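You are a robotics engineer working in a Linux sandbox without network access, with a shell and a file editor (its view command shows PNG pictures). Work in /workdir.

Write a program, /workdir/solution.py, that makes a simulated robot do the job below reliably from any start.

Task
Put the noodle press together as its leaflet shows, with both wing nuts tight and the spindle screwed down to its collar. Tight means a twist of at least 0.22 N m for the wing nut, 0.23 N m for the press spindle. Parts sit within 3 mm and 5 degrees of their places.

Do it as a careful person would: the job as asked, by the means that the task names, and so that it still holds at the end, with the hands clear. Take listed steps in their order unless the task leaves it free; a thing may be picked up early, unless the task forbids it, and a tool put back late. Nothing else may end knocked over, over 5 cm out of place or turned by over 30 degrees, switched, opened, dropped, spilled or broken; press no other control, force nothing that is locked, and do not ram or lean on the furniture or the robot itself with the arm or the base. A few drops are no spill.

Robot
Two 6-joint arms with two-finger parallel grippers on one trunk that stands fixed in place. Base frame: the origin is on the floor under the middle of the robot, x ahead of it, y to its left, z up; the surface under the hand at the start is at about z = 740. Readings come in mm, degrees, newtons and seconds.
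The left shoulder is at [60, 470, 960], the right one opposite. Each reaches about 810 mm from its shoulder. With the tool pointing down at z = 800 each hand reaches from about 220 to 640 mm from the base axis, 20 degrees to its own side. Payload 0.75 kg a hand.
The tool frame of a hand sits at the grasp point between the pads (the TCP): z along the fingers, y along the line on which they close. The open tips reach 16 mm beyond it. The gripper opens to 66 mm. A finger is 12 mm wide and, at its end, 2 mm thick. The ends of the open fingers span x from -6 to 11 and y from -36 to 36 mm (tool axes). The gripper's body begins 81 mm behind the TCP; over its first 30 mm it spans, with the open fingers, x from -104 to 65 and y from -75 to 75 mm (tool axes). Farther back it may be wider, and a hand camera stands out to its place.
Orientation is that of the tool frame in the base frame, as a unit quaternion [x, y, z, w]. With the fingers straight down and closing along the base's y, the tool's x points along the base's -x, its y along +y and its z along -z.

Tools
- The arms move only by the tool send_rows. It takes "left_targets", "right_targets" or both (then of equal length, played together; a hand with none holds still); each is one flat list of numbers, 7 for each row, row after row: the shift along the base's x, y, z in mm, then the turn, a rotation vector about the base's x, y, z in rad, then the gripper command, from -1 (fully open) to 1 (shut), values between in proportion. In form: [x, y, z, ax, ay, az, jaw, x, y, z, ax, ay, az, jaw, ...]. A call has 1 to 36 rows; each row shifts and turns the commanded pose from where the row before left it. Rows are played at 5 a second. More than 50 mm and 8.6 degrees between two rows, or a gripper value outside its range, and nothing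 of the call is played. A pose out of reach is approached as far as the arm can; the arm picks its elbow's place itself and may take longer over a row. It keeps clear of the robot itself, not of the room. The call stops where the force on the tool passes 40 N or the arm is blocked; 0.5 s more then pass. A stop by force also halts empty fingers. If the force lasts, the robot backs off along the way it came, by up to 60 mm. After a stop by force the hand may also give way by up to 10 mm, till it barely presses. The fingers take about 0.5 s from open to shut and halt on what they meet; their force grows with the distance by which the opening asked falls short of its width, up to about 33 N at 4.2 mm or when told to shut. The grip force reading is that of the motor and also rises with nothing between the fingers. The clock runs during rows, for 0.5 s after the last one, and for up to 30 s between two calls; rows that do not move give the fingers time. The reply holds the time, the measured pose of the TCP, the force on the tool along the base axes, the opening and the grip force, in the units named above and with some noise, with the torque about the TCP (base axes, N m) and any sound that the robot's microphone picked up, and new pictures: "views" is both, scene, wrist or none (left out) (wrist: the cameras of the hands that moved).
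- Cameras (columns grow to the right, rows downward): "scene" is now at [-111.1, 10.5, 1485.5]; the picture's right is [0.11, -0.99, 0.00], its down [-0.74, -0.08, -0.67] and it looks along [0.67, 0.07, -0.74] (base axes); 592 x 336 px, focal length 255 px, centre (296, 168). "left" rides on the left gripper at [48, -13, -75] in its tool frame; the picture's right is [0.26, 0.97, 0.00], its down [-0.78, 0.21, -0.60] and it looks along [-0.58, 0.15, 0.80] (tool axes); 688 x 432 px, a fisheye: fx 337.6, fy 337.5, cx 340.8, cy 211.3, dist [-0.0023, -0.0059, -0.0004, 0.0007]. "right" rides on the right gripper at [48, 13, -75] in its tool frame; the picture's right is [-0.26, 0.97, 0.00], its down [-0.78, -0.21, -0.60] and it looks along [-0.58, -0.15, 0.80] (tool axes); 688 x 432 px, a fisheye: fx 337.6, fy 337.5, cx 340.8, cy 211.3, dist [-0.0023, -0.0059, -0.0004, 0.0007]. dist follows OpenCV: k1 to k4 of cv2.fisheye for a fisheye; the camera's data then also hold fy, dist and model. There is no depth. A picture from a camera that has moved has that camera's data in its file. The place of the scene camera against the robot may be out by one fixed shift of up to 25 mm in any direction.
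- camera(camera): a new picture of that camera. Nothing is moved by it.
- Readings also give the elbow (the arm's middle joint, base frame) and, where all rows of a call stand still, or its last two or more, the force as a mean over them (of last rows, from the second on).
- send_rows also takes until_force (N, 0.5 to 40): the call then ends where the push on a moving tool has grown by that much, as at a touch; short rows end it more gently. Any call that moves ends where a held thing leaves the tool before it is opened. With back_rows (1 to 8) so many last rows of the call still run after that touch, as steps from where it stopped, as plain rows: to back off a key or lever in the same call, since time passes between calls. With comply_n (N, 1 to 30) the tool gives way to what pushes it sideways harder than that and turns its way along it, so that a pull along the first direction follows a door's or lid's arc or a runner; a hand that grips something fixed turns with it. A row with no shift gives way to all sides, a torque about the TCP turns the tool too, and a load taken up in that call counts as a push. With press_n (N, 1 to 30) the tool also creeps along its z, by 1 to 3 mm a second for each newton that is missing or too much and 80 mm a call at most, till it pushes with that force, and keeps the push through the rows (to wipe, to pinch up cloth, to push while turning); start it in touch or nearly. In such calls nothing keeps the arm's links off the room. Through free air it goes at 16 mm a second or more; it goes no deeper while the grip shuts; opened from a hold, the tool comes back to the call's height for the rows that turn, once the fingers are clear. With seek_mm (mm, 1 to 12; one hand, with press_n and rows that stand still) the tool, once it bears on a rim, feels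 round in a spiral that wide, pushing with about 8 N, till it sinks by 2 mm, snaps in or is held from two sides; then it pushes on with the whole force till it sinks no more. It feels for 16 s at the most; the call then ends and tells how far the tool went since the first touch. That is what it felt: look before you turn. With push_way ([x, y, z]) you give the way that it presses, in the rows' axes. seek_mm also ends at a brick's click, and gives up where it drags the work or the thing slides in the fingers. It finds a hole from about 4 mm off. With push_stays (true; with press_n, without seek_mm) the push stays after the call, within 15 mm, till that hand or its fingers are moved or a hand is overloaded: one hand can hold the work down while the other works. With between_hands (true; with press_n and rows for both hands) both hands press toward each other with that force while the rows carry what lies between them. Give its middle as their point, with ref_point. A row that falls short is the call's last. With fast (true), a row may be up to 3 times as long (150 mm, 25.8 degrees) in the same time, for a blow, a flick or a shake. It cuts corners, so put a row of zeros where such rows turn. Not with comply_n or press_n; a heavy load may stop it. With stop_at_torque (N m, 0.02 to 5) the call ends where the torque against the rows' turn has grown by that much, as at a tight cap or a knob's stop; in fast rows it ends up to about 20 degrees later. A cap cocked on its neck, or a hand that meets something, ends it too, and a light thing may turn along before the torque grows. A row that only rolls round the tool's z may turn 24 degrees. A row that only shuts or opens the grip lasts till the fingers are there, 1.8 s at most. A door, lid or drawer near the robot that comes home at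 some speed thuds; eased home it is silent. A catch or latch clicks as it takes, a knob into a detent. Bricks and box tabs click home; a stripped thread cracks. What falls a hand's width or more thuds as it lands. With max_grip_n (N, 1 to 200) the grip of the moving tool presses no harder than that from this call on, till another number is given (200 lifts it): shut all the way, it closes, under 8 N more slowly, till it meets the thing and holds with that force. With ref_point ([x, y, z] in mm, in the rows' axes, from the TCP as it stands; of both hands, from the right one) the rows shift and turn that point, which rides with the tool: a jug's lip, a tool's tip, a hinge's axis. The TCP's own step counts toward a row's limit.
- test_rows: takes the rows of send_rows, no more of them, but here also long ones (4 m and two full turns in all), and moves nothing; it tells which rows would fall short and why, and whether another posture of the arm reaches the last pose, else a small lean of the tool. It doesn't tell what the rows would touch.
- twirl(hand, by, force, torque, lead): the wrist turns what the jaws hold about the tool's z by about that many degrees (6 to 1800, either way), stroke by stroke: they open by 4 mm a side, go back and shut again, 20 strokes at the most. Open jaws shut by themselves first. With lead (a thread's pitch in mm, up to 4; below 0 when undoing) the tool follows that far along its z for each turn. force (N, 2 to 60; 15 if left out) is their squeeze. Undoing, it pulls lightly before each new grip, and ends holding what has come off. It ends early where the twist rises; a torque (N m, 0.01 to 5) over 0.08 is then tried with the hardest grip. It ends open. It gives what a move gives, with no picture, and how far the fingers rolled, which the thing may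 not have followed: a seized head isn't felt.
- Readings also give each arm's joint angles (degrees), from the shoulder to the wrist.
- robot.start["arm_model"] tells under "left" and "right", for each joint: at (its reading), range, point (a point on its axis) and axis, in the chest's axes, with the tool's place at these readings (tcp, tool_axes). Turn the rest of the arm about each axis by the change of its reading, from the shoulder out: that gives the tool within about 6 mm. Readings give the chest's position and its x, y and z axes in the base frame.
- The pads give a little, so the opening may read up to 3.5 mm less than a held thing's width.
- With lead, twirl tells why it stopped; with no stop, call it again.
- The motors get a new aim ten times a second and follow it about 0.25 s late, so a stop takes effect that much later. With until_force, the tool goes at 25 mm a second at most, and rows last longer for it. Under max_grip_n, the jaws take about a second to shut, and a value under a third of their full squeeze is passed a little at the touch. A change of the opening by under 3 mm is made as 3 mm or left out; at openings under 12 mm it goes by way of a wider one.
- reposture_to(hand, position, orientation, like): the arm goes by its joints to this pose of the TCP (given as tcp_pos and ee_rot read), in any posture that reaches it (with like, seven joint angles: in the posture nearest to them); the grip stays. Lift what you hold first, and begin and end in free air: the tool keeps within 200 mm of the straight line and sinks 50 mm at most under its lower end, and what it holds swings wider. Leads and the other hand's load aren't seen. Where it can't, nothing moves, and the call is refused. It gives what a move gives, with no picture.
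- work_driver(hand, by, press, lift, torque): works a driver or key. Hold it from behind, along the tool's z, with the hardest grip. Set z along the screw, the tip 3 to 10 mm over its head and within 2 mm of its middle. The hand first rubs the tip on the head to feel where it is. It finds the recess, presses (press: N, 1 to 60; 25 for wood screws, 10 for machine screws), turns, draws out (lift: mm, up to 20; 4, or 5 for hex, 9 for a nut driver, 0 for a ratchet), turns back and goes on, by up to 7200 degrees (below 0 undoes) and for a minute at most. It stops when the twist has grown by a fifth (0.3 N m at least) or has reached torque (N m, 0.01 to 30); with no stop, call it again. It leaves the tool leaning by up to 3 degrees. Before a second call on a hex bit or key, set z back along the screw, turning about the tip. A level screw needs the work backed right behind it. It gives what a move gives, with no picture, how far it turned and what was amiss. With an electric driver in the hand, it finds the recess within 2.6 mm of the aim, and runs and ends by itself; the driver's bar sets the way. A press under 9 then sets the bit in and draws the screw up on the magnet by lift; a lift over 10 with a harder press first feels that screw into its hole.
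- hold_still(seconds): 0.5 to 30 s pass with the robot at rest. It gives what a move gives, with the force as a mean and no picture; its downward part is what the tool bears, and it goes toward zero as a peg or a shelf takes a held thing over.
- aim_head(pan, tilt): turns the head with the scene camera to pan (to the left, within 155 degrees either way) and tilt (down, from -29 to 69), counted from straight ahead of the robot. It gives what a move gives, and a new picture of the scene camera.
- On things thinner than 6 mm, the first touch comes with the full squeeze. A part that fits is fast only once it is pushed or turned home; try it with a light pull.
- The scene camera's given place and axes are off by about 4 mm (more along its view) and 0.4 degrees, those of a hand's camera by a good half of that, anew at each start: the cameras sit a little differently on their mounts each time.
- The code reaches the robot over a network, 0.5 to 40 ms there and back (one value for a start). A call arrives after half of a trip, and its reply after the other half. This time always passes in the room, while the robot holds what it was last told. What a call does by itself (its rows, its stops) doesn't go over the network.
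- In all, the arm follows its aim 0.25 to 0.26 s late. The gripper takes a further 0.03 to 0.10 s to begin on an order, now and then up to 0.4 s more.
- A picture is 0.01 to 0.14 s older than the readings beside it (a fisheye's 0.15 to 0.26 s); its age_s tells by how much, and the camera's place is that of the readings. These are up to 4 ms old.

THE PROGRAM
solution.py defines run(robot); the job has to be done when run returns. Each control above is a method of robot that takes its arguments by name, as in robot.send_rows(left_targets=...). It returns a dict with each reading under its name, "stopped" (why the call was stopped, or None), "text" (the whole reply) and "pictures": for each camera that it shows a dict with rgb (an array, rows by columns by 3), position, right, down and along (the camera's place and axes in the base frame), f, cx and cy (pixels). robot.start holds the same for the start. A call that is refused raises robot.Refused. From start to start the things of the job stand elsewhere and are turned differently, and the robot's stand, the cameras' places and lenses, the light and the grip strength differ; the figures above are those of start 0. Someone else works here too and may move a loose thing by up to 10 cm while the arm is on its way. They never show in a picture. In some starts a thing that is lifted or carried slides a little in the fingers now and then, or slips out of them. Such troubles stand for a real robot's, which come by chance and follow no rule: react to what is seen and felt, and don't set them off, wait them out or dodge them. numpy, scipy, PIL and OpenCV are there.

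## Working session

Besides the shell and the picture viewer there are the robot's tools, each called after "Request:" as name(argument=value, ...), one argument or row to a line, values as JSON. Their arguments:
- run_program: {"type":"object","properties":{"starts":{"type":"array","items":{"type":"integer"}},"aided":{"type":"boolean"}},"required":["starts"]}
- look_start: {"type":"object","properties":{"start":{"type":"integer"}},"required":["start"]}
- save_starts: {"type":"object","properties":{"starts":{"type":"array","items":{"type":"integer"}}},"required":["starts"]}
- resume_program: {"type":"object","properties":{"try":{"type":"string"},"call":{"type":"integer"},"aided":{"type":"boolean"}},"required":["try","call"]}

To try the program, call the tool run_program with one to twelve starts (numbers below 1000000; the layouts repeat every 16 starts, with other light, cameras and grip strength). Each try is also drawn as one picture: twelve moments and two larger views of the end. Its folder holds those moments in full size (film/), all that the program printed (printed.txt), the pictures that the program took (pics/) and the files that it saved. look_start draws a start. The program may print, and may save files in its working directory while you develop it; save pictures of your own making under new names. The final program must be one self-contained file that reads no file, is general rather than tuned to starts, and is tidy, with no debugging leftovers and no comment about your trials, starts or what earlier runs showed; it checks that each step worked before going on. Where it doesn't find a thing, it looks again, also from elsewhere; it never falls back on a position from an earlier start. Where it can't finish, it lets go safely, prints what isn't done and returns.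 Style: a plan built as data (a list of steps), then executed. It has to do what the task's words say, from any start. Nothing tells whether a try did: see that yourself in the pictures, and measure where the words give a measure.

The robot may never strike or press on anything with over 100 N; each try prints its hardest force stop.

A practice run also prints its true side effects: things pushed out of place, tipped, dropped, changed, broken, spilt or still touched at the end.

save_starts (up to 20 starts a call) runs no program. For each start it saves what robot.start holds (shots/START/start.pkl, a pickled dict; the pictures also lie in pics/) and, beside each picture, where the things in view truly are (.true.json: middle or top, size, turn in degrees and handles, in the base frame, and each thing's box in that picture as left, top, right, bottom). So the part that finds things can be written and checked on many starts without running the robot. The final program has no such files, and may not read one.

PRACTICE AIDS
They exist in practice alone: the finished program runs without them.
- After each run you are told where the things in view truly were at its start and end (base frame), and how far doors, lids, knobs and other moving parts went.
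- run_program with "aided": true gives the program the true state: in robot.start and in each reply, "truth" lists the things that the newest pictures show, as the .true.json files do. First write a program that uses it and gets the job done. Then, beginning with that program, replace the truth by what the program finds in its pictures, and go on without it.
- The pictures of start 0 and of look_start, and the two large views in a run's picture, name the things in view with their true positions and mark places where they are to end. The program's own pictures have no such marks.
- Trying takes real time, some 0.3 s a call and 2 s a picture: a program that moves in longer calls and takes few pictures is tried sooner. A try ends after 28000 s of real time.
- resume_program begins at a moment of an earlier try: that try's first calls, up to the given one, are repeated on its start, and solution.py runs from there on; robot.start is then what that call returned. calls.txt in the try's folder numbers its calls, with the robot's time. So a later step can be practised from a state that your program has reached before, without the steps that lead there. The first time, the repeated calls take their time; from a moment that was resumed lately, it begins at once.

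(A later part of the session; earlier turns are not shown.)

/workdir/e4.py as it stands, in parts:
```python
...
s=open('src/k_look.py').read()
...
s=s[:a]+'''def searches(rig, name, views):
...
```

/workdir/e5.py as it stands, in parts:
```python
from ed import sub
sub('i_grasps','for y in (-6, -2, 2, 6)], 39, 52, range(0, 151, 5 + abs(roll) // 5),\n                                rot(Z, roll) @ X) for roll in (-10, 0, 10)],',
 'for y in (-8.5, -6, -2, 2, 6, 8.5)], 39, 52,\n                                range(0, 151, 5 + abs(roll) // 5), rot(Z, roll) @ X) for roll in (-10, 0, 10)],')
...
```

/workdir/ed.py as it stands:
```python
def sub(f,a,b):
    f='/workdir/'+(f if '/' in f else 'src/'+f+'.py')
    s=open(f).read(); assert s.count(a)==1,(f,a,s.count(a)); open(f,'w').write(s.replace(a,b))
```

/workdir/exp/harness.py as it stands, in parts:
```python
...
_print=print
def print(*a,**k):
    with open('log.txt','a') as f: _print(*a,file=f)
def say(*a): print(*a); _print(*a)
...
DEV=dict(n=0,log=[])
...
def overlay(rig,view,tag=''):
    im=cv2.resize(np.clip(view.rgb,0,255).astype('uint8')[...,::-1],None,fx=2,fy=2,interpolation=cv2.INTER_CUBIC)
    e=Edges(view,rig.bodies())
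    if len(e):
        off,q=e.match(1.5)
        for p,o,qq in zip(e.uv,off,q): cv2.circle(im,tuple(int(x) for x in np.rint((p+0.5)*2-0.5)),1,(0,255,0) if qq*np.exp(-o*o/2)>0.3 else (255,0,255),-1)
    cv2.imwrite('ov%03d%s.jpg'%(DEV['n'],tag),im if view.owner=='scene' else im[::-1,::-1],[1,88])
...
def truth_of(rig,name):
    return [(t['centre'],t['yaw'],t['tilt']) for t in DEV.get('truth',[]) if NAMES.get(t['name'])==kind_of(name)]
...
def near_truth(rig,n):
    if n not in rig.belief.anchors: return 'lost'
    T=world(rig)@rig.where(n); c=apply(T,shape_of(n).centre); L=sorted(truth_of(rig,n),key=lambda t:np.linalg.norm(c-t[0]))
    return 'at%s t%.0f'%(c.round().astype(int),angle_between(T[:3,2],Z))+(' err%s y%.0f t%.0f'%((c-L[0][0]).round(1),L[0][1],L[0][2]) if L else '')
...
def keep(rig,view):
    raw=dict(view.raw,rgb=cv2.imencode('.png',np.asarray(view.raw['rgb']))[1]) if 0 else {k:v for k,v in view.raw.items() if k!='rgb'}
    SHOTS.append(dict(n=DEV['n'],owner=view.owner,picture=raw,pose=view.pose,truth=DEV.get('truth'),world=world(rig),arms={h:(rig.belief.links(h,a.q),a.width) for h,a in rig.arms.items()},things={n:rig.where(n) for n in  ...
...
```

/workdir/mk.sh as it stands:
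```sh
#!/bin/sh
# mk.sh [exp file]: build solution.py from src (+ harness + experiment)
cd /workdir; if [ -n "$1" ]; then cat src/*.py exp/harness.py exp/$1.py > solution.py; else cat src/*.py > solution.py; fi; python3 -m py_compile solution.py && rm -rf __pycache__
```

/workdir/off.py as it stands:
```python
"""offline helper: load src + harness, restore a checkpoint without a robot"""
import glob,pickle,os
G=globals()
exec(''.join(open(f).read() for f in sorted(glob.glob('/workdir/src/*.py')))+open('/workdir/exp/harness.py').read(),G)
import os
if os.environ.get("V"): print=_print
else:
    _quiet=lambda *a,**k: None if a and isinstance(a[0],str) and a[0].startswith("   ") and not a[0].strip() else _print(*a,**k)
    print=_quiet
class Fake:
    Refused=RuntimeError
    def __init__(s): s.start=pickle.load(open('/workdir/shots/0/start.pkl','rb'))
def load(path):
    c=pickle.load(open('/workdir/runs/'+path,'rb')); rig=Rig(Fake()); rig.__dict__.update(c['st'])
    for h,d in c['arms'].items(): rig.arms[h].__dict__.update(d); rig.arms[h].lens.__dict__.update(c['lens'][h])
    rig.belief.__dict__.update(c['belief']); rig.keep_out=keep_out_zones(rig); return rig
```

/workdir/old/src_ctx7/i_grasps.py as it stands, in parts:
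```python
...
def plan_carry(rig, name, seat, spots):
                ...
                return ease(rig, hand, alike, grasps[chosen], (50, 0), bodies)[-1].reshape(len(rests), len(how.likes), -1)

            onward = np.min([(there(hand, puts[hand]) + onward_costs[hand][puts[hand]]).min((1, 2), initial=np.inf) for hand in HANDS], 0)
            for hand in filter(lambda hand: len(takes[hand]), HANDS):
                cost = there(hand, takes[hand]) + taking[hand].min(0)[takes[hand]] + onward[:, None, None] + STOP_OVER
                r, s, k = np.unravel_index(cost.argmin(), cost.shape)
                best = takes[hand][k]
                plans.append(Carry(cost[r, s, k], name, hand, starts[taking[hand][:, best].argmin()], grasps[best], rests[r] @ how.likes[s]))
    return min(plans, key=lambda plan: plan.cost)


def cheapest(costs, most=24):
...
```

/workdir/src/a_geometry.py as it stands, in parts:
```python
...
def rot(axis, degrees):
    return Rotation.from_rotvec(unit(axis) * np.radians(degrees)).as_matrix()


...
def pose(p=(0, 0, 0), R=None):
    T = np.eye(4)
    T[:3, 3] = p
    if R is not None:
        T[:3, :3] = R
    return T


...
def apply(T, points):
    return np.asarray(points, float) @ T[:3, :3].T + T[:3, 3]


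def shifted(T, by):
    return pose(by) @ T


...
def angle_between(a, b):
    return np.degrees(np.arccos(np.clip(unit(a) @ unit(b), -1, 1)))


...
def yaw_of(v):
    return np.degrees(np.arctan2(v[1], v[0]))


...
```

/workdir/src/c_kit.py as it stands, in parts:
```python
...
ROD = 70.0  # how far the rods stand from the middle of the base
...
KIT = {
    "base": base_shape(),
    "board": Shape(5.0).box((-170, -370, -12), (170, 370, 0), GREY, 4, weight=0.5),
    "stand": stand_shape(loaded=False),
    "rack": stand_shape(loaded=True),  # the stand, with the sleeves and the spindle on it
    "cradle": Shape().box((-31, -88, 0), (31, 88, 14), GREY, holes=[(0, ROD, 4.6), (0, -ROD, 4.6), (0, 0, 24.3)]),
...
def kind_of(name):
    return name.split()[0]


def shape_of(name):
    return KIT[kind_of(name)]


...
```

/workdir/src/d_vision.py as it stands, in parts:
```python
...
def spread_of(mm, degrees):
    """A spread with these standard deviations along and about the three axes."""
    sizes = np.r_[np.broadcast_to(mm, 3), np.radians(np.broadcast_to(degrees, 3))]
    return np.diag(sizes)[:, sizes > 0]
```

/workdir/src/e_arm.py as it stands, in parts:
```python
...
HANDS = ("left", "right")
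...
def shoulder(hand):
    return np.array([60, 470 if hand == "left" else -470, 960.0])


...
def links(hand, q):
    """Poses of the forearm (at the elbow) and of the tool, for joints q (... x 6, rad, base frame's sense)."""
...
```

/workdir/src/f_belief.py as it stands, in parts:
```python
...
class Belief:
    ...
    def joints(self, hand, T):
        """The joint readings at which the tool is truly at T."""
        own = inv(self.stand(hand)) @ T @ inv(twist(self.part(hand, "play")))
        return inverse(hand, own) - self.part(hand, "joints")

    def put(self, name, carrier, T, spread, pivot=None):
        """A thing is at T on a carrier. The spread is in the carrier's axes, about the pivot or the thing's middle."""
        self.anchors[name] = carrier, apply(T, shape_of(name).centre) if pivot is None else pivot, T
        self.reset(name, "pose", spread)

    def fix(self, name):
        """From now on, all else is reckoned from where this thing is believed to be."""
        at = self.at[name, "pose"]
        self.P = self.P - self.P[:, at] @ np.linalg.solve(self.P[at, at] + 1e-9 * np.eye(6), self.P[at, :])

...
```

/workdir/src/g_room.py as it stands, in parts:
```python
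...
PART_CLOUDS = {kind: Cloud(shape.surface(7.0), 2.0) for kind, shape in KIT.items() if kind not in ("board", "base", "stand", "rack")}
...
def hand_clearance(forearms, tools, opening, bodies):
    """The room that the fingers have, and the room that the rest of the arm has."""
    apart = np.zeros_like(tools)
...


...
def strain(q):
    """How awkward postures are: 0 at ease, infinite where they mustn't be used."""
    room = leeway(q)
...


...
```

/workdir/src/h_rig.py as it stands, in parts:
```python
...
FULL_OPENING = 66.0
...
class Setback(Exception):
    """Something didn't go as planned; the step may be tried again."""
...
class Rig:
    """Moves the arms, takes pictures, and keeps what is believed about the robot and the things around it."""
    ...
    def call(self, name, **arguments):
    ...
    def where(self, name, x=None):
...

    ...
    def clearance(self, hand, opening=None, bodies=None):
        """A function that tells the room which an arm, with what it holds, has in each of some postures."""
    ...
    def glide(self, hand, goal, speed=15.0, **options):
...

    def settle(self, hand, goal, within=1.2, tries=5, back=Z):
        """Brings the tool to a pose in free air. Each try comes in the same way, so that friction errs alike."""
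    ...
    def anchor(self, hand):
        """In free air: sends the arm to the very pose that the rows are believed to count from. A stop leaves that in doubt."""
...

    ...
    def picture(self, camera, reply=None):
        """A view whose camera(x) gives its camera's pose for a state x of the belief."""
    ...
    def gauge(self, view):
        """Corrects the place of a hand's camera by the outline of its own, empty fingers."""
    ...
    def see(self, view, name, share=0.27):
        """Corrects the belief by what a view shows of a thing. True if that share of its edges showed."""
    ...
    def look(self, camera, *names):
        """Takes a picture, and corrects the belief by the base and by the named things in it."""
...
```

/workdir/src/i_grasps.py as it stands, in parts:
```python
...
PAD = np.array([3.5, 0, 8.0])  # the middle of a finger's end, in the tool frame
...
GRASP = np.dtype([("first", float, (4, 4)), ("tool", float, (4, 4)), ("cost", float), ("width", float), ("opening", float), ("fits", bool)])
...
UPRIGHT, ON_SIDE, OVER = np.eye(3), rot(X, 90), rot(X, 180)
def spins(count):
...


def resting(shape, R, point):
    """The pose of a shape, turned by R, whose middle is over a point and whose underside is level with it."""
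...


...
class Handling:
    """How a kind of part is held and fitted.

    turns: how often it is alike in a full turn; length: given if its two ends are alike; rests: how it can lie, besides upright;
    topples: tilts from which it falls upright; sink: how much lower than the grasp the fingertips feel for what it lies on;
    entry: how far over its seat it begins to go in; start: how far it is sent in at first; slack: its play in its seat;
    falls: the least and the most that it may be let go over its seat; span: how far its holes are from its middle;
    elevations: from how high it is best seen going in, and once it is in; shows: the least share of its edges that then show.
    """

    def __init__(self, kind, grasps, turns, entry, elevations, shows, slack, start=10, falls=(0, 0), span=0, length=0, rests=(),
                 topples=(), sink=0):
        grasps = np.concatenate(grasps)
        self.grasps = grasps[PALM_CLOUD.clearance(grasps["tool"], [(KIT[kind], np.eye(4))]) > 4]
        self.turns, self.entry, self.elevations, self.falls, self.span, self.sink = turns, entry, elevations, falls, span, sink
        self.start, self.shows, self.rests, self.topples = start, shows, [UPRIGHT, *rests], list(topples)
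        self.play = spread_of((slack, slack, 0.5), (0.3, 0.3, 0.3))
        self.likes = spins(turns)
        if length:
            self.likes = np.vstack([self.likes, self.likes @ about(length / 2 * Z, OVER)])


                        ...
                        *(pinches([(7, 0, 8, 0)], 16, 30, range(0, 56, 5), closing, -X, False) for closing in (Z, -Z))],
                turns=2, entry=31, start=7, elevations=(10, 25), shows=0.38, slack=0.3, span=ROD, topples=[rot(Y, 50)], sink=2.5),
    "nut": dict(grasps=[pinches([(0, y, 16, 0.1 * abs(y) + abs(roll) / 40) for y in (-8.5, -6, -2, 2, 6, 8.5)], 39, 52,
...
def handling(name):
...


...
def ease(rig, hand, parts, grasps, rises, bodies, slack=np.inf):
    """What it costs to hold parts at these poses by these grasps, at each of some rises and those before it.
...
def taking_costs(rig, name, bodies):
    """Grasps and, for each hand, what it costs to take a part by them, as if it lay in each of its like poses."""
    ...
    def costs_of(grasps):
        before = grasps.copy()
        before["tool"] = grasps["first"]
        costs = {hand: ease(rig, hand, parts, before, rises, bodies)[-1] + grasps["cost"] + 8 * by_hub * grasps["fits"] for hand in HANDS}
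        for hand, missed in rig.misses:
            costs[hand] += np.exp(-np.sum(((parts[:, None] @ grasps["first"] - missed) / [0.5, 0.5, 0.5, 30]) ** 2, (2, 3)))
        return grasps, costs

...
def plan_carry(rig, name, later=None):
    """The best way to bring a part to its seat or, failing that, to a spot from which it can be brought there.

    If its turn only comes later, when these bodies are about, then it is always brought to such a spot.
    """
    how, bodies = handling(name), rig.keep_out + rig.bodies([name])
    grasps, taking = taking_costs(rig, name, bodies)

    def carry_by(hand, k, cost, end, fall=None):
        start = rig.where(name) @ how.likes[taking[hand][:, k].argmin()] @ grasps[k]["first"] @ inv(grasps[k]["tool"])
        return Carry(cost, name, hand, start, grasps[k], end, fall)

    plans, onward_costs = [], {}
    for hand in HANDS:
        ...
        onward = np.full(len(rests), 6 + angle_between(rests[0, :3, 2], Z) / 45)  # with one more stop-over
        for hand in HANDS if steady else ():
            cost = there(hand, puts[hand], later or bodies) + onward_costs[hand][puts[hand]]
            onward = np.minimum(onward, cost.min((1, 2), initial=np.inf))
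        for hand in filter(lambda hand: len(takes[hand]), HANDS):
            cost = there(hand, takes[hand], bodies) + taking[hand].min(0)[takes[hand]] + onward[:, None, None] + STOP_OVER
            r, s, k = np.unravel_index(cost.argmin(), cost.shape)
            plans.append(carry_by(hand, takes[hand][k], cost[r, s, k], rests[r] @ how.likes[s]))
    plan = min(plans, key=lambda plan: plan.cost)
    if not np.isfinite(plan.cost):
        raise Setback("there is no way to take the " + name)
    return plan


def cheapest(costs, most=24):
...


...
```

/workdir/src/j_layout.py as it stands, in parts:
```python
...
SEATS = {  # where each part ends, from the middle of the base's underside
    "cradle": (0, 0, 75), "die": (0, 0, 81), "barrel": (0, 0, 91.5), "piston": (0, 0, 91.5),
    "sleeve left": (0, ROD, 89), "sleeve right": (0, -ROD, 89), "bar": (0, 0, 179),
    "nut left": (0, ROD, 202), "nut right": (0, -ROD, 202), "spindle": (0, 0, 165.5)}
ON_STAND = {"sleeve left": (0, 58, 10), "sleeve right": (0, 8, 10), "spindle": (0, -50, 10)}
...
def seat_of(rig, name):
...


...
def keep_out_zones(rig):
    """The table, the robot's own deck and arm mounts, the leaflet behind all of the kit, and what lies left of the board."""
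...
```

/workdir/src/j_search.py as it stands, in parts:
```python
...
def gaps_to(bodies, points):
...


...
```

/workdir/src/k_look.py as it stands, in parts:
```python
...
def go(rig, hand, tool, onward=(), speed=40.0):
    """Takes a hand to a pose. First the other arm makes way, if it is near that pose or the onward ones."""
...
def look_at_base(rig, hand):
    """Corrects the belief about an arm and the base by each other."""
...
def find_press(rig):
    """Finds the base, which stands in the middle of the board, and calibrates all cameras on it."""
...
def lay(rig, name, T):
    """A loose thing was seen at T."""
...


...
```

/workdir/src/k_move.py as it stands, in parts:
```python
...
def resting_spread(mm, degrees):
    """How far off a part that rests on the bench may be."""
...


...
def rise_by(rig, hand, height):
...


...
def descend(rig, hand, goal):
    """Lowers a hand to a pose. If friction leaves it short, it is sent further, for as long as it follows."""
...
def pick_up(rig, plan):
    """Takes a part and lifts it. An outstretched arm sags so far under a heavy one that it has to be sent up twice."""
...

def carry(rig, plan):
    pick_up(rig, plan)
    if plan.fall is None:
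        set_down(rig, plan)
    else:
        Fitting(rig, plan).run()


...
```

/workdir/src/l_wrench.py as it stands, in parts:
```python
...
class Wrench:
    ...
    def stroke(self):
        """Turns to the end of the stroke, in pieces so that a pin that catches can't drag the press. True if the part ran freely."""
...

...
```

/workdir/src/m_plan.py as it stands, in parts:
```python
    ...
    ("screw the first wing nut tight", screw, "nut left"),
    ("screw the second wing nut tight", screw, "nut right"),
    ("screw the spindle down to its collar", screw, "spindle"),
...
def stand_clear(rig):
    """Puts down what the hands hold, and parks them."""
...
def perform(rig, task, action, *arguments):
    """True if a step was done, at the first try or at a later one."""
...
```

```bash
cd /workdir; cat > t37.py <<'E'
"""ultimate limit: where can ANY fingertip touch the board (z+4)?  + current nut reach"""
exec(open('off.py').read())
import sys,time
rig=load(sys.argv[1]); name='nut right'; rig.belief.anchors.pop(name,None)
bodies=rig.keep_out+rig.bodies([name]); B=rig.where('base'); _print(B[:3,3])
g=np.meshgrid(np.arange(0,360,10),np.arange(10,81,10),np.arange(0,360,15)); az,lean,roll=(x.ravel() for x in g)
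R=Rotation.from_euler('ZYZ',np.c_[az,180-lean,roll],degrees=True).as_matrix()
def tip(p):
    best=np.inf
    for hand in HANDS:
        for opening,side in ((1,0),(66,1),(66,-1)):
            tools=np.tile(np.eye(4),(len(R),1,1)); tools[:,:3,:3]=R; tools[:,:3,3]=p-R@np.array([3.5,side*33,14])
            q=rig.belief.joints(hand,tools); s=strain(q); ok=np.flatnonzero(np.isfinite(s))
            if len(ok):
                room=hand_clearance(*rig.belief.links(hand,q[ok]),opening,bodies).min(0)
                if (room>0).any(): best=min(best,s[ok][room>0].min())
    return best
ys=np.arange(150,-151,-25)
_print('     ',' '.join('%4d'%y for y in ys))
for x in (160,135,110,85,45,0):
    row=[];row2=[]
    for y in ys:
        z=18.4*(abs(x)<60 and abs(y)<105)
        p=apply(B,np.array([x,y,z+7.])); row.append(tip(p))
        rig.belief.put(name,None,resting(KIT['nut'],rot(Z,40)@ON_SIDE@rot(Z,15),apply(B,np.array([x,y,z]))),spread_of(1,1))
        row2.append(min(c.min() for c in taking_costs(rig,name,bodies)[1].values()))
    f=lambda r:' '.join('%4.1f'%v if np.isfinite(v) else '   X' for v in r)
    _print('%4d '%x,f(row),' | ',f(row2),flush=True)
E
(time python3 t37.py 050_start86/cp_12.pkl) > /tmp/a.txt 2>&1 & python3 t37.py 056_start142/cp_12.pkl; wait; cat /tmp/a.txt
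```

```text
[503.51  -9.37 752.  ]
       150  125  100   75   50   25    0  -25  -50  -75 -100 -125 -150
 160   0.0  0.0  0.0  0.3  1.0    X    X  1.2  0.4  0.1  0.0  0.0  0.0  |   2.8  2.9  3.3  4.4    X    X    X    X  4.0  2.7  2.1  2.0  2.0
 135   0.0  0.0  0.0  0.0  0.4    X    X  0.7  0.1  0.0  0.0  0.0  0.0  |   2.5  2.5  3.1  6.7    X    X    X    X    X  3.6  2.5  2.0  1.9
 110   0.0  0.0  0.0  0.0  0.0  0.9    X  0.1  0.0  0.0  0.0  0.0  0.0  |   2.4  2.7  5.9  6.3    X    X    X    X    X  4.9  3.6  2.1  1.9
  85   0.0  0.0  0.0  0.0  0.1    X    X  0.3  0.0  0.0  0.0  0.0  0.0  |   2.4  5.2    X    X    X    X    X    X    X    X  3.0  2.3  2.0
  45   0.0  0.0  0.0  0.0  0.0    X    X    X  0.0  0.0  0.0  0.0  0.0  |   2.1  4.1  4.0    X    X    X    X    X    X    X  0.6  1.8  1.6
   0   0.0  0.0  0.0    X  0.0    X    X    X  0.0    X  0.0  0.0  0.0  |   1.8  3.2  3.7  4.5    X    X    X    X    X  4.0  0.8  2.1  1.5
[508.63 -60.71 752.  ]
       150  125  100   75   50   25    0  -25  -50  -75 -100 -125 -150
 160   0.0  0.3  1.1    X    X    X  0.5  0.1  0.0  0.0  0.0  0.0  0.0  |   3.6  4.3  8.2    X    X    X    X  4.8  2.4  2.1  2.0  1.9  1.9
 135   0.0  0.0  0.2  1.3    X    X  0.2  0.0  0.0  0.0  0.0  0.0  0.0  |   2.6  3.0  4.2    X    X    X    X    X  5.3  2.5  2.2  1.9  1.9
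 110   0.0  0.0  0.0  0.3    X    X  1.0  0.0  0.0  0.0  0.0  0.0  0.0  |   2.6  2.8  6.5    X    X    X    X    X    X  4.8  2.6  2.1  1.9
  85   0.0  0.0  0.0  0.0    X    X    X  0.0  0.0  0.0  0.0  0.0  0.0  |   2.5  5.9    X    X    X    X    X    X    X    X  2.7  2.3  1.9
  45   0.0  0.0  0.0  0.0  0.0    X    X  0.4  0.0  0.0  0.0  0.0  0.0  |   2.5  5.2  5.3    X    X    X    X    X    X    X  0.5  1.7  1.6
   0   0.0  0.0  0.0    X  0.0    X    X    X  0.0    X  0.0  0.0  0.0  |   2.0  3.9  4.4  4.6    X    X    X    X    X  3.5  0.8  4.7  1.5

real	6m3.931s
user	6m0.508s
sys	0m5.824s
```

```bash
cd /workdir; python3 - <<'E'
from ed import sub
sub('i_grasps','''    elevations: from how high it is best seen going in, and once it is in; shows: the least share of its edges that then show.
''','''    elevations: from how high it is best seen going in, and once it is in; shows: the least share of its edges that then show;
    reach: how far from its shoulder an arm lifts it with ease, if it is heavy.
''')
sub('i_grasps','''                 topples=(), sink=0):''','''                 topples=(), sink=0, reach=np.inf):''')
sub('i_grasps','''        self.start, self.shows, self.rests, self.topples = start, shows, [UPRIGHT, *rests], list(topples)''','''        self.start, self.shows, self.rests, self.topples, self.reach = start, shows, [UPRIGHT, *rests], list(topples), reach''')
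sub('i_grasps','''slack=0.3, span=ROD, topples=[rot(Y, 50)], sink=2.5),''','''slack=0.3, span=ROD, topples=[rot(Y, 50)], sink=2.5, reach=610),''')
sub('i_grasps','''        costs = {hand: ease(rig, hand, parts, before, rises, bodies)[-1] + grasps["cost"] + 8 * by_hub * grasps["fits"] for hand in HANDS}
''','''        costs = {hand: ease(rig, hand, parts, before, rises, bodies)[-1] + grasps["cost"] + 8 * by_hub * grasps["fits"]
                 + max(np.linalg.norm(rig.middle(name) - shoulder(hand)) - how.reach, 0) / 20 for hand in HANDS}
''')
sub('i_grasps','''    If its turn only comes later, when these bodies are about, then it is always brought to such a spot.
''','''    If its turn only comes later, when these bodies are about, then it is always brought to such a spot.
    The cost is infinite if there is no way.
''')
sub('i_grasps','''    plan = min(plans, key=lambda plan: plan.cost)
    if not np.isfinite(plan.cost):
        raise Setback("there is no way to take the " + name)
    return plan

''','''    return min(plans, key=lambda plan: plan.cost)

''')
s=open('src/i_grasps.py').read()
s+='''

def strokes(rig, name):
    """(cost, hand, tool poses) for ways to draw a part into the open and toward a shoulder, with the end of one finger."""
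    T, middle, bodies, runs = rig.where(name), rig.middle(name), rig.keep_out + rig.bodies([name]), np.arange(0, 106, 15)
    corners, around = apply(T, shape_of(name).corners), rig.keep_out[1:] + rig.bodies([name, "board"])
    leans = Rotation.from_euler("ZYZ", list(product(range(0, 360, 10), range(105, 170, 10), range(0, 360, 20))), degrees=True).as_matrix()
    tools = [pose(-R @ (PAD + side * FULL_OPENING / 2 * Y) + (6.5 - 8 * R[2, 2]) * Z, R) for R in leans for side in (1, -1)]
    pokes = np.array([(tool, tool, 0, 0, FULL_OPENING, False) for tool in tools], GRASP)
    for way in spins(16)[:, :3, 0]:
        shifts = runs[:, None] * way
        room = PART_CLOUDS[kind_of(name)].clearance(np.array([shifted(T, shift + 5 * Z) for shift in shifts]), around)
        inland = rig.inland(middle + shifts)
        free = (room > min(room[0] - 1, 0)) & (inland > min(inland[0] - 1, 25))
        remote = (cdist(middle + shifts, [shoulder(hand) for hand in HANDS]).min(1) - np.minimum(gaps_to(around, middle + shifts), 50)) / 25
        start = np.r_[middle[:2], corners[:, 2].min()] + way * (((corners - middle) @ way).min() - 10)
        path = np.array([pose(start + shift) for shift in shifts])
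        for hand in HANDS if free[2] and remote[2:].min() < remote[0] - 0.4 else ():
            first = ease(rig, hand, path[:1], pokes, (0, 30), bodies + [(shape_of(name), T)])[-1, 0]
            for k in cheapest(first, 8):
                costs = np.where(free, np.maximum(ease(rig, hand, path, pokes[[k]], [0], bodies).ravel(), first[k]), np.inf)
                costs = (np.maximum.accumulate(costs) + np.where(remote < remote[0] - 0.4, remote, np.inf))[2:]
                yield costs.min(), hand, path[:costs.argmin() + 3] @ pokes[k]["tool"]
'''
open('src/i_grasps.py','w').write(s)
sub('k_move','''def carry(rig, plan):
    pick_up(rig, plan)
''','''def rake(rig, name):
    """Draws a part that can't be taken some way toward where it can."""
    cost, hand, tools = min(strokes(rig, name), key=lambda stroke: stroke[0], default=(np.inf, None, None))
    if not np.isfinite(cost):
        raise Setback("there is no way to take the " + name)
    rig.arms[hand].opening = FULL_OPENING
    go(rig, hand, shifted(tools[0], 25 * Z), tools)
    rig.look(hand, "board", name)
    rig.settle(hand, shifted(tools[0], 12 * Z), 1.5, 4)
    descend(rig, hand, tools[0])
    for tool in tools[1:]:
        if not rig.glide(hand, tool, 5.0):
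            break
    rig.belief.put(name, None, shifted(rig.where(name), (tool - tools[0])[:3, 3] / 2), resting_spread(20, 30))
    rise_by(rig, hand, 30)


def carry(rig, plan):
    if not np.isfinite(plan.cost):
        return rake(rig, plan.name)
    pick_up(rig, plan)
''')
E
cat > t38.py <<'E'
exec(open('off.py').read())
import sys,time
rig=load(sys.argv[1]); name='nut right'; B=rig.where('base'); _print(B[:3,3])
for x,y in eval(sys.argv[2]):
    z=18.4*(abs(x)<60 and abs(y)<105); t=time.time()
    rig.belief.put(name,None,resting(KIT['nut'],rot(Z,40)@ON_SIDE@rot(Z,15),apply(B,np.array([x,y,z]))),spread_of(1,1))
    c,h,T=min(strokes(rig,name),key=lambda s:s[0],default=(np.inf,None,None))
    _print(x,y,'%.1f'%c,h,'' if T is None else '%s lean %.0f az %.0f ytilt %.0f'%((T[-1]-T[0])[:2,3].round(),angle_between(T[0,:3,2],-Z),yaw_of(T[0,:3,2]),90-angle_between(T[0,:3,1],Z)),'%.0fs'%(time.time()-t),flush=True)
E
python3 t38.py 050_start86/cp_12.pkl "[(106,-28),(110,0),(110,75),(85,-50),(85,100),(45,-50),(45,0),(0,-30)]" > /tmp/a.txt 2>&1 & python3 t38.py 056_start142/cp_12.pkl "[(110,50),(110,-50),(110,-25),(85,75),(85,-75),(150,-30),(45,-75),(0,0)]"; wait; cat /tmp/a.txt
```

```text
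[503.51  -9.37 752.  ]
110 50 inf left [-30.   0.] lean 55 az -60 ytilt -32 5s
110 -50 inf right [-30.   0.] lean 55 az 60 ytilt 54 4s
110 -25 inf right [ 0. 30.] lean 45 az 60 ytilt 38 4s
85 75 inf None  9s
85 -75 inf None  6s
150 -30 inf right [ 0. 30.] lean 55 az 60 ytilt 45 2s
45 -75 inf right [-21. -21.] lean 15 az 80 ytilt -15 16s
0 0 inf None  48s
[508.63 -60.71 752.  ]
106 -28 inf None  7s
110 0 inf right [-30.   0.] lean 55 az 60 ytilt 54 4s
110 75 inf left [-28. -11.] lean 55 az -60 ytilt 32 5s
85 -50 inf None  7s
85 100 inf left [  0. -30.] lean 45 az -70 ytilt -44 11s
45 -50 25.5 right [-28.  11.] lean 55 az 90 ytilt 45 15s
45 0 inf right [-28.  11.] lean 55 az 90 ytilt 54 30s
0 -30 inf None  16s
```

```bash
cd /workdir; cat > t39.py <<'E'
exec(open('off.py').read())
import sys,time
rig=load('050_start86/cp_12.pkl'); name='nut right'; B=rig.where('base'); bodies=rig.keep_out+rig.bodies([name])
E=np.array(list(product(range(0,120,5), range(105, 170, 5), range(0, 360, 10))))
leans = Rotation.from_euler("ZYZ", E, degrees=True).as_matrix()
tools = [pose(-R @ (PAD + side * FULL_OPENING / 2 * Y) + (6.5 - 8 * R[2, 2]) * Z, R) for R in leans for side in (1, -1)]
pokes = np.array([(tool, tool, 0, 0, FULL_OPENING, False) for tool in tools], GRASP)
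for x in (85,106,135):
  for y in (25,15,5,-5,-15,-30):
    c=ease(rig,'right',pose(apply(B,np.array([x,y,0.])))[None],pokes,(0,15,30),bodies)[:,0]
    k=c[0].argmin(); _print(x,y,c.min(1),np.isfinite(c).sum(1),E[k//2],k%2,np.degrees(rig.belief.joints('right',pose(apply(B,np.array([x,y,0.])))@tools[k])).round())
E
python3 t39.py
```

```text
85 25 [inf inf inf] [0 0 0] [  0 105   0] 0 [  49.   67.   65. -105.   51.  132.]
85 15 [inf inf inf] [0 0 0] [  0 105   0] 0 [  49.   66.   68. -107.   51.  134.]
85 5 [inf inf inf] [0 0 0] [  0 105   0] 0 [  48.   65.   71. -109.   51.  137.]
85 -5 [inf inf inf] [0 0 0] [  0 105   0] 0 [  47.   64.   74. -111.   51.  139.]
85 -15 [0.97 2.13 2.13] [5 1 1] [ 75 130 120] 1 [25. 65. 48. 58. 45. 36.]
85 -30 [0.59 0.84 1.07] [18 13 12] [ 75 135 120] 1 [25. 64. 47. 50. 48. 43.]
106 25 [inf inf inf] [0 0 0] [  0 105   0] 0 [  48.   70.   60. -104.   49.  129.]
106 15 [1.57  inf  inf] [1 0 0] [ 65 125 120] 1 [28. 67. 45. 63. 35. 40.]
106 5 [1.13 1.79 1.79] [4 2 2] [ 65 125 120] 1 [27. 66. 48. 66. 35. 37.]
106 -5 [0.99 1.23 1.23] [9 6 6] [ 65 125 120] 1 [26. 65. 51. 68. 35. 34.]
106 -15 [0.6  0.72 0.85] [22 18 17] [ 65 130 110] 1 [26. 64. 49. 56. 37. 35.]
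106 -30 [0.41 0.52 0.52] [95 85 81] [ 65 135 110] 1 [26. 64. 47. 46. 40. 43.]
135 25 [inf inf inf] [0 0 0] [  0 105   0] 0 [  45.   74.   50. -100.   46.  122.]
135 15 [inf inf inf] [0 0 0] [  0 105   0] 0 [  45.   72.   54. -103.   46.  125.]
135 5 [1. 1. 1.] [10  9  9] [ 60 120  90] 1 [27. 67. 47. 75. 29.  1.]
135 -5 [0.72 0.72 0.72] [34 30 30] [ 60 120  90] 1 [26. 66. 50. 78. 30. -2.]
135 -15 [0.54 0.55 0.55] [61 54 52] [ 55 125 100] 1 [27. 64. 50. 63. 26. 24.]
135 -30 [0.34 0.34 0.34] [122 114 112] [ 55 130  90] 1 [27. 63. 49. 50. 29. 26.]
```

```bash
cd /workdir; python3 - <<'E'
import json,glob,pickle
seen={}
for f in glob.glob('shots/*/pics/*.true.json')+glob.glob('shots/*/*.true.json'):
    s=int(f.split('/')[1]); T=json.load(open(f)); T=T if isinstance(T,list) else T.get('things',T)
    for t in T:
        if 'leaflet' in t['name'] or t['name']=='press base': seen.setdefault(s%16,{})[t['name'][-4:]]=t
for k in sorted(seen):
    d=seen[k]
    if 'flet' in d and 'base' in d: print(k,d['base']['centre'][:2],[a-b for a,b in zip(d['flet']['centre'],d['base']['centre'])],d['flet']['size'],d['flet']['yaw'],d['flet'].get('tilt'))
E
sed -i 's/bodies=rig.keep_out+rig.bodies(\[name\])/bodies=rig.keep_out[:2]+rig.keep_out[3:]+rig.bodies([name])/' t39.py; python3 t39.py
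```

```text
1 [357.0, 90.0] [296.0, 104.0, 16.0] [420.0, 193.0, 265.0] -88.0 0
3 [407.0, -10.0] [315.0, -11.0, 16.0] [420.0, 193.0, 265.0] -91.0 0
4 [407.0, 40.0] [302.0, -18.0, 16.0] [420.0, 193.0, 265.0] -95.0 0
8 [407.0, -110.0] [300.0, 16.0, 16.0] [420.0, 193.0, 265.0] -90.0 0
11 [457.0, 90.0] [300.0, -51.0, 16.0] [420.0, 193.0, 265.0] -86.0 0
12 [407.0, -10.0] [325.0, -13.0, 16.0] [420.0, 193.0, 265.0] -87.0 0
15 [407.0, 40.0] [323.0, -30.0, 16.0] [420.0, 193.0, 265.0] -101.0 0
85 25 [inf inf inf] [0 0 0] [  0 105   0] 0 [  49.   67.   65. -105.   51.  132.]
85 15 [inf inf inf] [0 0 0] [  0 105   0] 0 [  49.   66.   68. -107.   51.  134.]
85 5 [inf inf inf] [0 0 0] [  0 105   0] 0 [  48.   65.   71. -109.   51.  137.]
85 -5 [inf inf inf] [0 0 0] [  0 105   0] 0 [  47.   64.   74. -111.   51.  139.]
85 -15 [0.97 2.13 2.13] [5 1 1] [ 75 130 120] 1 [25. 65. 48. 58. 45. 36.]
85 -30 [0.59 0.84 1.07] [18 13 12] [ 75 135 120] 1 [25. 64. 47. 50. 48. 43.]
106 25 [inf inf inf] [0 0 0] [  0 105   0] 0 [  48.   70.   60. -104.   49.  129.]
106 15 [1.57  inf  inf] [1 0 0] [ 65 125 120] 1 [28. 67. 45. 63. 35. 40.]
106 5 [1.13 1.79 1.79] [4 2 2] [ 65 125 120] 1 [27. 66. 48. 66. 35. 37.]
106 -5 [0.99 1.23 1.23] [9 6 6] [ 65 125 120] 1 [26. 65. 51. 68. 35. 34.]
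106 -15 [0.6  0.72 0.85] [23 19 18] [ 65 130 110] 1 [26. 64. 49. 56. 37. 35.]
106 -30 [0.41 0.49 0.49] [102  92  88] [ 65 135 110] 1 [26. 64. 47. 46. 40. 43.]
135 25 [inf inf inf] [0 0 0] [  0 105   0] 0 [  45.   74.   50. -100.   46.  122.]
135 15 [2.18  inf  inf] [2 0 0] [ 50 125   0] 0 [ 28.  68.  48.  62.  21. -72.]
135 5 [1. 1. 1.] [29 25 25] [ 60 120  90] 1 [27. 67. 47. 75. 29.  1.]
135 -5 [0.72 0.72 0.72] [66 58 58] [ 60 120  90] 1 [26. 66. 50. 78. 30. -2.]
135 -15 [0.47 0.47 0.47] [128 114 112] [ 60 125  90] 1 [26. 66. 48. 63. 32. 11.]
135 -30 [0.3 0.3 0.3] [254 243 241] [ 60 125  90] 1 [25. 64. 51. 67. 32.  7.]
```

```bash
cd /workdir; python3 - <<'E'
s=open('src/i_grasps.py').read()
s=s[:s.index('def strokes(')]+'''def pokes(heading):
    """Ways to hold the end of one open finger just over the origin, with the tool pointing roughly along a heading."""
    angles = product(heading + np.arange(-60, 61, 6), range(110, 171, 6), range(0, 360, 10))
    tools = [pose(-R @ (PAD + side * FULL_OPENING / 2 * Y + 3 * Z) + (6.5 - 5 * R[2, 2]) * Z, R)
             for R in Rotation.from_euler("ZYZ", list(angles), degrees=True).as_matrix() for side in (1, -1)]
    return np.array([(tool, tool, 0, 0, FULL_OPENING, False) for tool in tools], GRASP)


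def strokes(rig, hand, name):
    """(cost, hand, tool poses) for ways to draw a part into the open and toward a hand's shoulder, with one finger."""
    T, middle, bodies = rig.where(name), rig.middle(name), rig.keep_out + rig.bodies([name])
    points, around = apply(T, shape_of(name).inner) - middle, rig.keep_out[1:] + rig.bodies([name, "board"])
    fingers = pokes(yaw_of(middle - shoulder(hand)))
    for way in spins(16)[:, :3, 0]:
        shifts = np.arange(0, 106, 15)[:, None] * way
        room = PART_CLOUDS[kind_of(name)].clearance(np.array([shifted(T, shift + 5 * Z) for shift in shifts]), around)
        inland = rig.inland(middle + shifts)
        free = np.minimum.accumulate((room > min(room[0] - 1, 0)) & (inland > min(inland[0] - 1, 25)))
        remote = np.linalg.norm(middle + shifts - shoulder(hand), axis=1) - np.minimum(gaps_to(around, middle + shifts), 50)
        gains = np.where(free & (remote < remote[0] - 12), remote[0] - remote, -np.inf)
        if gains[2:].max() > 0:
            behind = (points[np.abs(points @ np.cross(Z, way)) < 10] @ way).min() - 11
            path = np.array([pose(middle + points[:, 2].min() * Z + behind * way + shift) for shift in shifts])
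            first = ease(rig, hand, path[:1], fingers, (0, 22), bodies + [(shape_of(name), T)])[-1, 0]
            for k in cheapest(first, 12):
                costs = np.maximum.accumulate(np.r_[first[k], ease(rig, hand, path[1:], fingers[[k]], [0], bodies).ravel()]) - gains / 30
                yield costs[2:].min(), hand, path[:costs[2:].argmin() + 3] @ fingers[k]["tool"]
'''
open('src/i_grasps.py','w').write(s)
from ed import sub
sub('k_move','''    cost, hand, tools = min(strokes(rig, name), key=lambda stroke: stroke[0], default=(np.inf, None, None))
    if not np.isfinite(cost):
        raise Setback("there is no way to take the " + name)
''','''    ways = [way for hand in HANDS for way in strokes(rig, hand, name) if np.isfinite(way[0])]
    if not ways:
        raise Setback("there is no way to take the " + name)
    _, hand, tools = min(ways, key=lambda way: way[0])
''')
sub('k_move','shifted(tools[0], 25 * Z)','shifted(tools[0], 22 * Z)')
sub('k_move','shifted(tools[0], 12 * Z)','shifted(tools[0], 10 * Z)')
E
grep -n "def inner" -A8 src/b_shapes.py
sed -i 's/min(strokes(rig,name),/min([w for h in HANDS for w in strokes(rig,h,name)],/' t38.py
python3 t38.py 050_start86/cp_12.pkl "[(106,-28),(110,0),(110,75),(85,-50),(85,100),(45,-50),(45,0),(0,-30)]" > /tmp/a.txt 2>&1 & python3 t38.py 056_start142/cp_12.pkl "[(110,50),(110,-50),(110,-25),(85,75),(85,-75),(150,-30),(45,-75),(0,0)]"; wait; cat /tmp/a.txt
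```

```text
147:    def inner(self):
148-        """Points strewn all through its material."""
149-        points = np.random.default_rng(0).uniform(self.corners.min(0), self.corners.max(0), (12000, 3))
150-        return points[self.distance(points, hollow=True) < 0]
151-
152-    def surface(self, reach):
153-        """Points on the surface, so that none of it is farther than about reach from one of them."""
154-        low, high = self.corners.min(0), self.corners.max(0)
155-        grid = np.meshgrid(*(np.arange(a - reach, b + reach, reach / 2.5) for a, b in zip(low, high)))
[503.51  -9.37 752.  ]
110 50 inf None  9s
110 -50 inf None  12s
110 -25 inf None  10s
85 75 inf None  25s
85 -75 inf None  30s
150 -30 1.5 right [-21.  21.] lean 58 az 60 ytilt 33 2s
45 -75 inf right [-21. -21.] lean 16 az 80 ytilt -16 64s
0 0 inf None  123s
[508.63 -60.71 752.  ]
106 -28 inf None  19s
110 0 inf None  14s
110 75 inf None  4s
85 -50 inf None  37s
85 100 -2.2 left [-40.  97.] lean 46 az -57 ytilt -0 21s
45 -50 0.2 right [-28.  11.] lean 58 az 90 ytilt 58 68s
45 0 inf right [-28.  11.] lean 52 az 88 ytilt 51 111s
0 -30 inf left [21. 21.] lean 58 az -33 ytilt 33 29s
```

```bash
cd /workdir; python3 - <<'E'
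s=open('src/i_grasps.py').read()
s=s[:s.index('def strokes(')]+'''def strokes(rig, hand, name):
    """(cost, hand, tool poses) for ways to draw a part into the open and toward a hand's shoulder, with a finger laid on or behind it."""
    T, middle, bodies = rig.where(name), rig.middle(name), rig.keep_out + rig.bodies([name])
    corners, around = apply(T, shape_of(name).corners) - middle, rig.keep_out[1:] + rig.bodies([name, "board"])
    foot, fingers = middle + corners[:, 2].min() * Z, pokes(yaw_of(middle - shoulder(hand)))
    fingers = fingers[cheapest(ease(rig, hand, pose(foot)[None], fingers, [0], bodies).ravel(), 400)]
    for way, share in product(spins(16)[:, :3, 0], (0.4, 0.8, 1.2)):
        shifts = np.arange(0, 106, 15)[:, None] * way
        room = PART_CLOUDS[kind_of(name)].clearance(np.array([shifted(T, shift + 5 * Z) for shift in shifts]), around)
        inland = rig.inland(middle + shifts)
        free = np.minimum.accumulate((room > min(room[0] - 1, 0)) & (inland > min(inland[0] - 1, 25)))
        remote = np.linalg.norm(middle + shifts - shoulder(hand), axis=1) - np.minimum(gaps_to(around, middle + shifts), 50)
        gains = np.where(free & (remote < remote[0] - 12), remote[0] - remote, -np.inf)
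        if len(fingers) and gains[2:].max() > 0:
            path = np.array([pose(foot + share * (corners @ way).min() * way + shift) for shift in shifts])
            first = ease(rig, hand, path[:1], fingers, (0, np.ptp(corners[:, 2]) + 10), bodies)[-1, 0]
            for k in cheapest(first, 6):
                costs = np.maximum.accumulate(np.r_[first[k], ease(rig, hand, path[1:], fingers[[k]], [0], bodies).ravel()]) - gains / 30
                yield costs[2:].min() - 2 * share, hand, path[:costs[2:].argmin() + 3] @ fingers[k]["tool"]
'''
open('src/i_grasps.py','w').write(s)
from ed import sub
sub('k_move','''    rig.arms[hand].opening = FULL_OPENING
    go(rig, hand, shifted(tools[0], 22 * Z), tools)
    rig.look(hand, "board", name)
    rig.settle(hand, shifted(tools[0], 10 * Z), 1.5, 4)
    descend(rig, hand, tools[0])
    for tool in tools[1:]:
        if not rig.glide(hand, tool, 5.0):
            break
    rig.belief.put(name, None, shifted(rig.where(name), (tool - tools[0])[:3, 3] / 2), resting_spread(20, 30))
    rise_by(rig, hand, 30)
''','''    height = np.ptp(apply(rig.where(name), shape_of(name).corners)[:, 2])
    rig.arms[hand].opening = FULL_OPENING
    go(rig, hand, shifted(tools[0], (height + 10) * Z), tools)
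    rig.look(hand, "board", name)
    rig.settle(hand, shifted(tools[0], height * Z), 1.5, 4)
    for tool in tools[[0, -1]]:
        rig.glide(hand, tool, 4.0, still=3, touching=True)
    rig.belief.put(name, None, shifted(rig.where(name), (tools[-1] - tools[0])[:3, 3] / 2), resting_spread(20, 30))
    rise_by(rig, hand, height + 15)
''')
E
python3 t38.py 050_start86/cp_12.pkl "[(106,-28),(110,0),(110,75),(85,-50),(85,100),(45,-50),(45,0),(0,-30),(85,-25),(135,0),(135,75)]" > /tmp/a.txt 2>&1 & python3 t38.py 056_start142/cp_12.pkl "[(110,50),(110,-50),(110,-25),(85,75),(85,-75),(150,-30),(45,-75),(0,0),(85,50),(85,-50),(-30,0)]"; wait; cat /tmp/a.txt
```

```text
[503.51  -9.37 752.  ]
110 50 -3.0 left [-40.  97.] lean 52 az -56 ytilt -43 5s
110 -50 -3.0 right [-34. -83.] lean 52 az 61 ytilt 43 6s
110 -25 -1.1 right [  0. -90.] lean 52 az 62 ytilt 48 4s
85 75 -4.0 left [  0. 105.] lean 58 az -85 ytilt -53 9s
85 -75 -3.5 right [  0. -60.] lean 46 az 72 ytilt 33 10s
150 -30 -0.9 right [-21.  21.] lean 58 az 60 ytilt 33 2s
45 -75 -5.5 right [-40. -97.] lean 64 az 86 ytilt 62 17s
0 0 inf None  20s
85 50 inf None  7s
85 -50 -2.1 right [  0. -90.] lean 46 az 74 ytilt 39 9s
-30 0 -4.0 left [-74.  74.] lean 58 az -31 ytilt 33 15s
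[508.63 -60.71 752.  ]
106 -28 -3.1 right [  0. -90.] lean 52 az 70 ytilt 48 8s
110 0 -2.0 right [   0. -105.] lean 52 az 66 ytilt 48 5s
110 75 -2.0 left [-40.  97.] lean 52 az -51 ytilt -43 4s
85 -50 -3.3 right [  0. -90.] lean 40 az 76 ytilt 37 11s
85 100 -5.7 left [-40.  97.] lean 58 az -69 ytilt -57 7s
45 -50 -2.7 right [-23. -55.] lean 64 az 96 ytilt 62 14s
45 0 inf None  15s
0 -30 inf None  16s
85 -25 -0.7 right [   0. -105.] lean 40 az 78 ytilt 37 11s
135 0 -1.4 right [   0. -105.] lean 58 az 59 ytilt 57 3s
135 75 inf None  1s
```

```bash
cd /workdir; cat >> exp/harness.py <<'E'
_rake=rake
def rake(rig,name):
    g=Rig.glide
    def glide(r,h,goal,*a,**k):
        x=g(r,h,goal,*a,**k); print('      #%d glide'%DEV['n'],goal[:3,3].round(),'off',(r.tool(h)-goal)[:3,3].round(1),'F',r.reply[h+'_contact_force']); v=r.picture(h); keep(r,v); overlay(r,v); print('      ',near_truth(r,name),truth_of(r,'base')); return x
    Rig.glide=glide; print('    rake from',near_truth(rig,name))
    try: _rake(rig,name)
    finally: Rig.glide=g
    say('raked',near_truth(rig,name))
E
cat > exp/rake1.py <<'E'
def main(robot):
    rig=Rig(robot); find_press(rig)
    for n in list(SEATS)[:8]: rig.belief.put(n,'base',pose(SEATS[n]),handling(n).play)
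    stand=rig.where('board')@pose((70,-255,0)); lay(rig,'stand',stand)
    rig.belief.put('spindle',None,stand@pose(ON_STAND['spindle'],rot(Z,90)),spread_of(2,2))
    rig.last_seen['nut right']=seat_of(rig,'nut right')[:3,3]
    say(perform(rig,'nut',fit,'nut right')); say(near_truth(rig,'nut right')); stand_clear(rig)
E
./mk.sh rake1
```

```text
(no output)
```

Request:
resume_program(
  try="057_start1030",
  call=968,
  aided=true,
)

```text
start 1030: the program ran to its end; ended at 2717 s after 0 calls; force stops 0; side effects: none; picture: runs/058_start1030/film.png
truly, at the start (base frame, mm): cradle plate middle [392.0, 190.0, 759.0], turned -90.0 degrees; noodle die middle [638.0, 237.0, 764.0], turned 146.0 degrees; press barrel middle [524.0, 344.0, 777.0], turned 110.0 degrees; piston middle [562.0, 265.0, 781.0], turned -90.0 degrees; spacer sleeve middle [577.0, -257.0, 807.0], turned -90.0 degrees; spacer sleeve middle [577.0, -307.0, 807.0], turned -90.0 degrees; cross bar middle [482.0, 190.0, 760.0], turned -90.0 degrees; press spindle middle [577.0, -365.0, 803.0], turned 0.0 degrees; press base middle [507.0, -60.0, 857.0], turned -90.0 degrees; noodle press board middle [507.0, -60.0, 746.0], turned -90.0 degrees
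truly, at the end (base frame, mm): cradle plate middle [507.0, -59.0, 834.0], turned -90.0 degrees; noodle die middle [507.0, -60.0, 845.0], turned 8.0 degrees; press barrel middle [507.0, -59.0, 881.0], turned 140.0 degrees; piston middle [508.0, -58.0, 872.0], turned -41.0 degrees; spacer sleeve middle [507.0, 10.0, 886.0], turned -61.0 degrees; spacer sleeve middle [507.0, -130.0, 886.0], turned -121.0 degrees; cross bar middle [507.0, -59.0, 939.0], turned -90.0 degrees; wing nut middle [507.0, 10.0, 958.0], turned -29.0 degrees; press spindle middle [577.0, -365.0, 803.0], turned 0.0 degrees; drying stand middle [577.0, -315.0, 775.0], turned -90.0 degrees
main
    rig=Rig(robot); find_press(rig)
  File "solution.py", line 1101, in __init__
    self.arms = {hand: Arm(hand, robot.start) for hand in HANDS}
                       ~~~^^^^^^^^^^^^^^^^^^^
  File "solution.py", line 1030, in __init__
    self.lens = View(reply["pictures"][hand])
                     ~~~~~~~~~~~~~~~~~^^^^^^
KeyError: 'left'

real 0 s, cpu 2, calls 0, 144 MB
```

```bash
cd /workdir; python3 - <<'E'
s=open('exp/rake1.py').read()
s=s.replace("    rig=Rig(robot); find_press(rig)","""    robot.start['pictures']={h:robot.camera(camera=h)['pictures'][h] for h in HANDS}
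    rig=Rig(robot)
    for h in HANDS: rig.anchor(h)
    find_press(rig)""")
open('exp/rake1.py','w').write(s)
E
./mk.sh rake1
```

```text
(no output)
```

Request:
resume_program(
  try="057_start1030",
  call=968,
  aided=true,
)

```text
start 1030: the program ran to its end; ended at 2724 s after 7 calls; force stops 0; side effects: none; picture: runs/059_start1030/film.png
truly, at the start (base frame, mm): cradle plate middle [392.0, 190.0, 759.0], turned -90.0 degrees; noodle die middle [638.0, 237.0, 764.0], turned 146.0 degrees; press barrel middle [524.0, 344.0, 777.0], turned 110.0 degrees; piston middle [562.0, 265.0, 781.0], turned -90.0 degrees; spacer sleeve middle [577.0, -257.0, 807.0], turned -90.0 degrees; spacer sleeve middle [577.0, -307.0, 807.0], turned -90.0 degrees; cross bar middle [482.0, 190.0, 760.0], turned -90.0 degrees; press spindle middle [577.0, -365.0, 803.0], turned 0.0 degrees; press base middle [507.0, -60.0, 857.0], turned -90.0 degrees; noodle press board middle [507.0, -60.0, 746.0], turned -90.0 degrees
truly, at the end (base frame, mm): cradle plate middle [507.0, -59.0, 834.0], turned -90.0 degrees; noodle die middle [507.0, -60.0, 845.0], turned 8.0 degrees; press barrel middle [507.0, -59.0, 881.0], turned 140.0 degrees; piston middle [508.0, -58.0, 872.0], turned -41.0 degrees; spacer sleeve middle [507.0, 10.0, 886.0], turned -61.0 degrees; spacer sleeve middle [507.0, -130.0, 886.0], turned -121.0 degrees; cross bar middle [507.0, -59.0, 939.0], turned -90.0 degrees; wing nut middle [507.0, 10.0, 958.0], turned -29.0 degrees; press spindle middle [577.0, -365.0, 803.0], turned 0.0 degrees; drying stand middle [577.0, -315.0, 775.0], turned -90.0 degrees
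ack (most recent call last):
  File "solution.py", line 2918, in run
    try: main(robot)
         ~~~~^^^^^^^
  File "solution.py", line 2934, in main
    find_press(rig)
    ~~~~~~~~~~^^^^^
  File "solution.py", line 1923, in find_press
    raise Setback("the base of the press doesn't show")
<run_path>.Setback: the base of the press doesn't show

real 8 s, cpu 2, calls 5, 154 MB
```

```bash
cd /workdir; python3 - <<'E'
s=open('exp/rake1.py').read()
s=s.replace("    find_press(rig)\n","""    view=rig.picture("scene", rig.call("aim_head", pan=0, tilt=48))
    rig.belief.put("board", None, pose((507,-60,752)), spread_of((25, 25, 0), (0, 0, 1.5)))
    rig.belief.put("base", "board", np.eye(4), spread_of((1, 1, 0), (0, 0, 0.2)))
""").replace("    stand=rig","""    rig.see(view,'base'); rig.keep_out=keep_out_zones(rig)
    for hand in HANDS: perform(rig,'gauge',lambda rig:rig.gauge(look_at_base(rig, hand)))
    rig.belief.fix("board"); rig.keep_out=keep_out_zones(rig)
    stand=rig""")
open('exp/rake1.py','w').write(s)
E
./mk.sh rake1
```

```text
(no output)
```

Request:
resume_program(
  try="057_start1030",
  call=968,
  aided=true,
)

```text
start 1030: the program ran to its end; ended at 3062 s after 107 calls; force stops 0; side effects: none; picture: runs/060_start1030/film.png
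truly, at the start (base frame, mm): cradle plate middle [392.0, 190.0, 759.0], turned -90.0 degrees; noodle die middle [638.0, 237.0, 764.0], turned 146.0 degrees; press barrel middle [524.0, 344.0, 777.0], turned 110.0 degrees; piston middle [562.0, 265.0, 781.0], turned -90.0 degrees; spacer sleeve middle [577.0, -257.0, 807.0], turned -90.0 degrees; spacer sleeve middle [577.0, -307.0, 807.0], turned -90.0 degrees; cross bar middle [482.0, 190.0, 760.0], turned -90.0 degrees; press spindle middle [577.0, -365.0, 803.0], turned 0.0 degrees; press base middle [507.0, -60.0, 857.0], turned -90.0 degrees; noodle press board middle [507.0, -60.0, 746.0], turned -90.0 degrees
truly, at the end (base frame, mm): cradle plate middle [507.0, -59.0, 834.0], turned -90.0 degrees; noodle die middle [507.0, -60.0, 845.0], turned 8.0 degrees; press barrel middle [507.0, -59.0, 881.0], turned 140.0 degrees; piston middle [508.0, -58.0, 872.0], turned -41.0 degrees; spacer sleeve middle [507.0, 10.0, 886.0], turned -61.0 degrees; spacer sleeve middle [508.0, -130.0, 886.0], turned -121.0 degrees; cross bar middle [507.0, -59.0, 939.0], turned -90.0 degrees; wing nut middle [507.0, -130.0, 965.0], turned 151.0 degrees; wing nut middle [507.0, 10.0, 958.0], turned -29.0 degrees; press spindle middle [577.0, -365.0, 803.0], turned 0.0 degrees; drying stand middle [577.0, -315.0, 775.0], turned -90.0 degrees
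raked at[ 613 -141  760] t123 err[ 3.3 43.4  0.2] y113 t90
True
at[ 508 -129  964] t0 err[ 0.7  0.5 -1.1] y151 t0
real 357 s, cpu 51, calls 105, 379 MB
```

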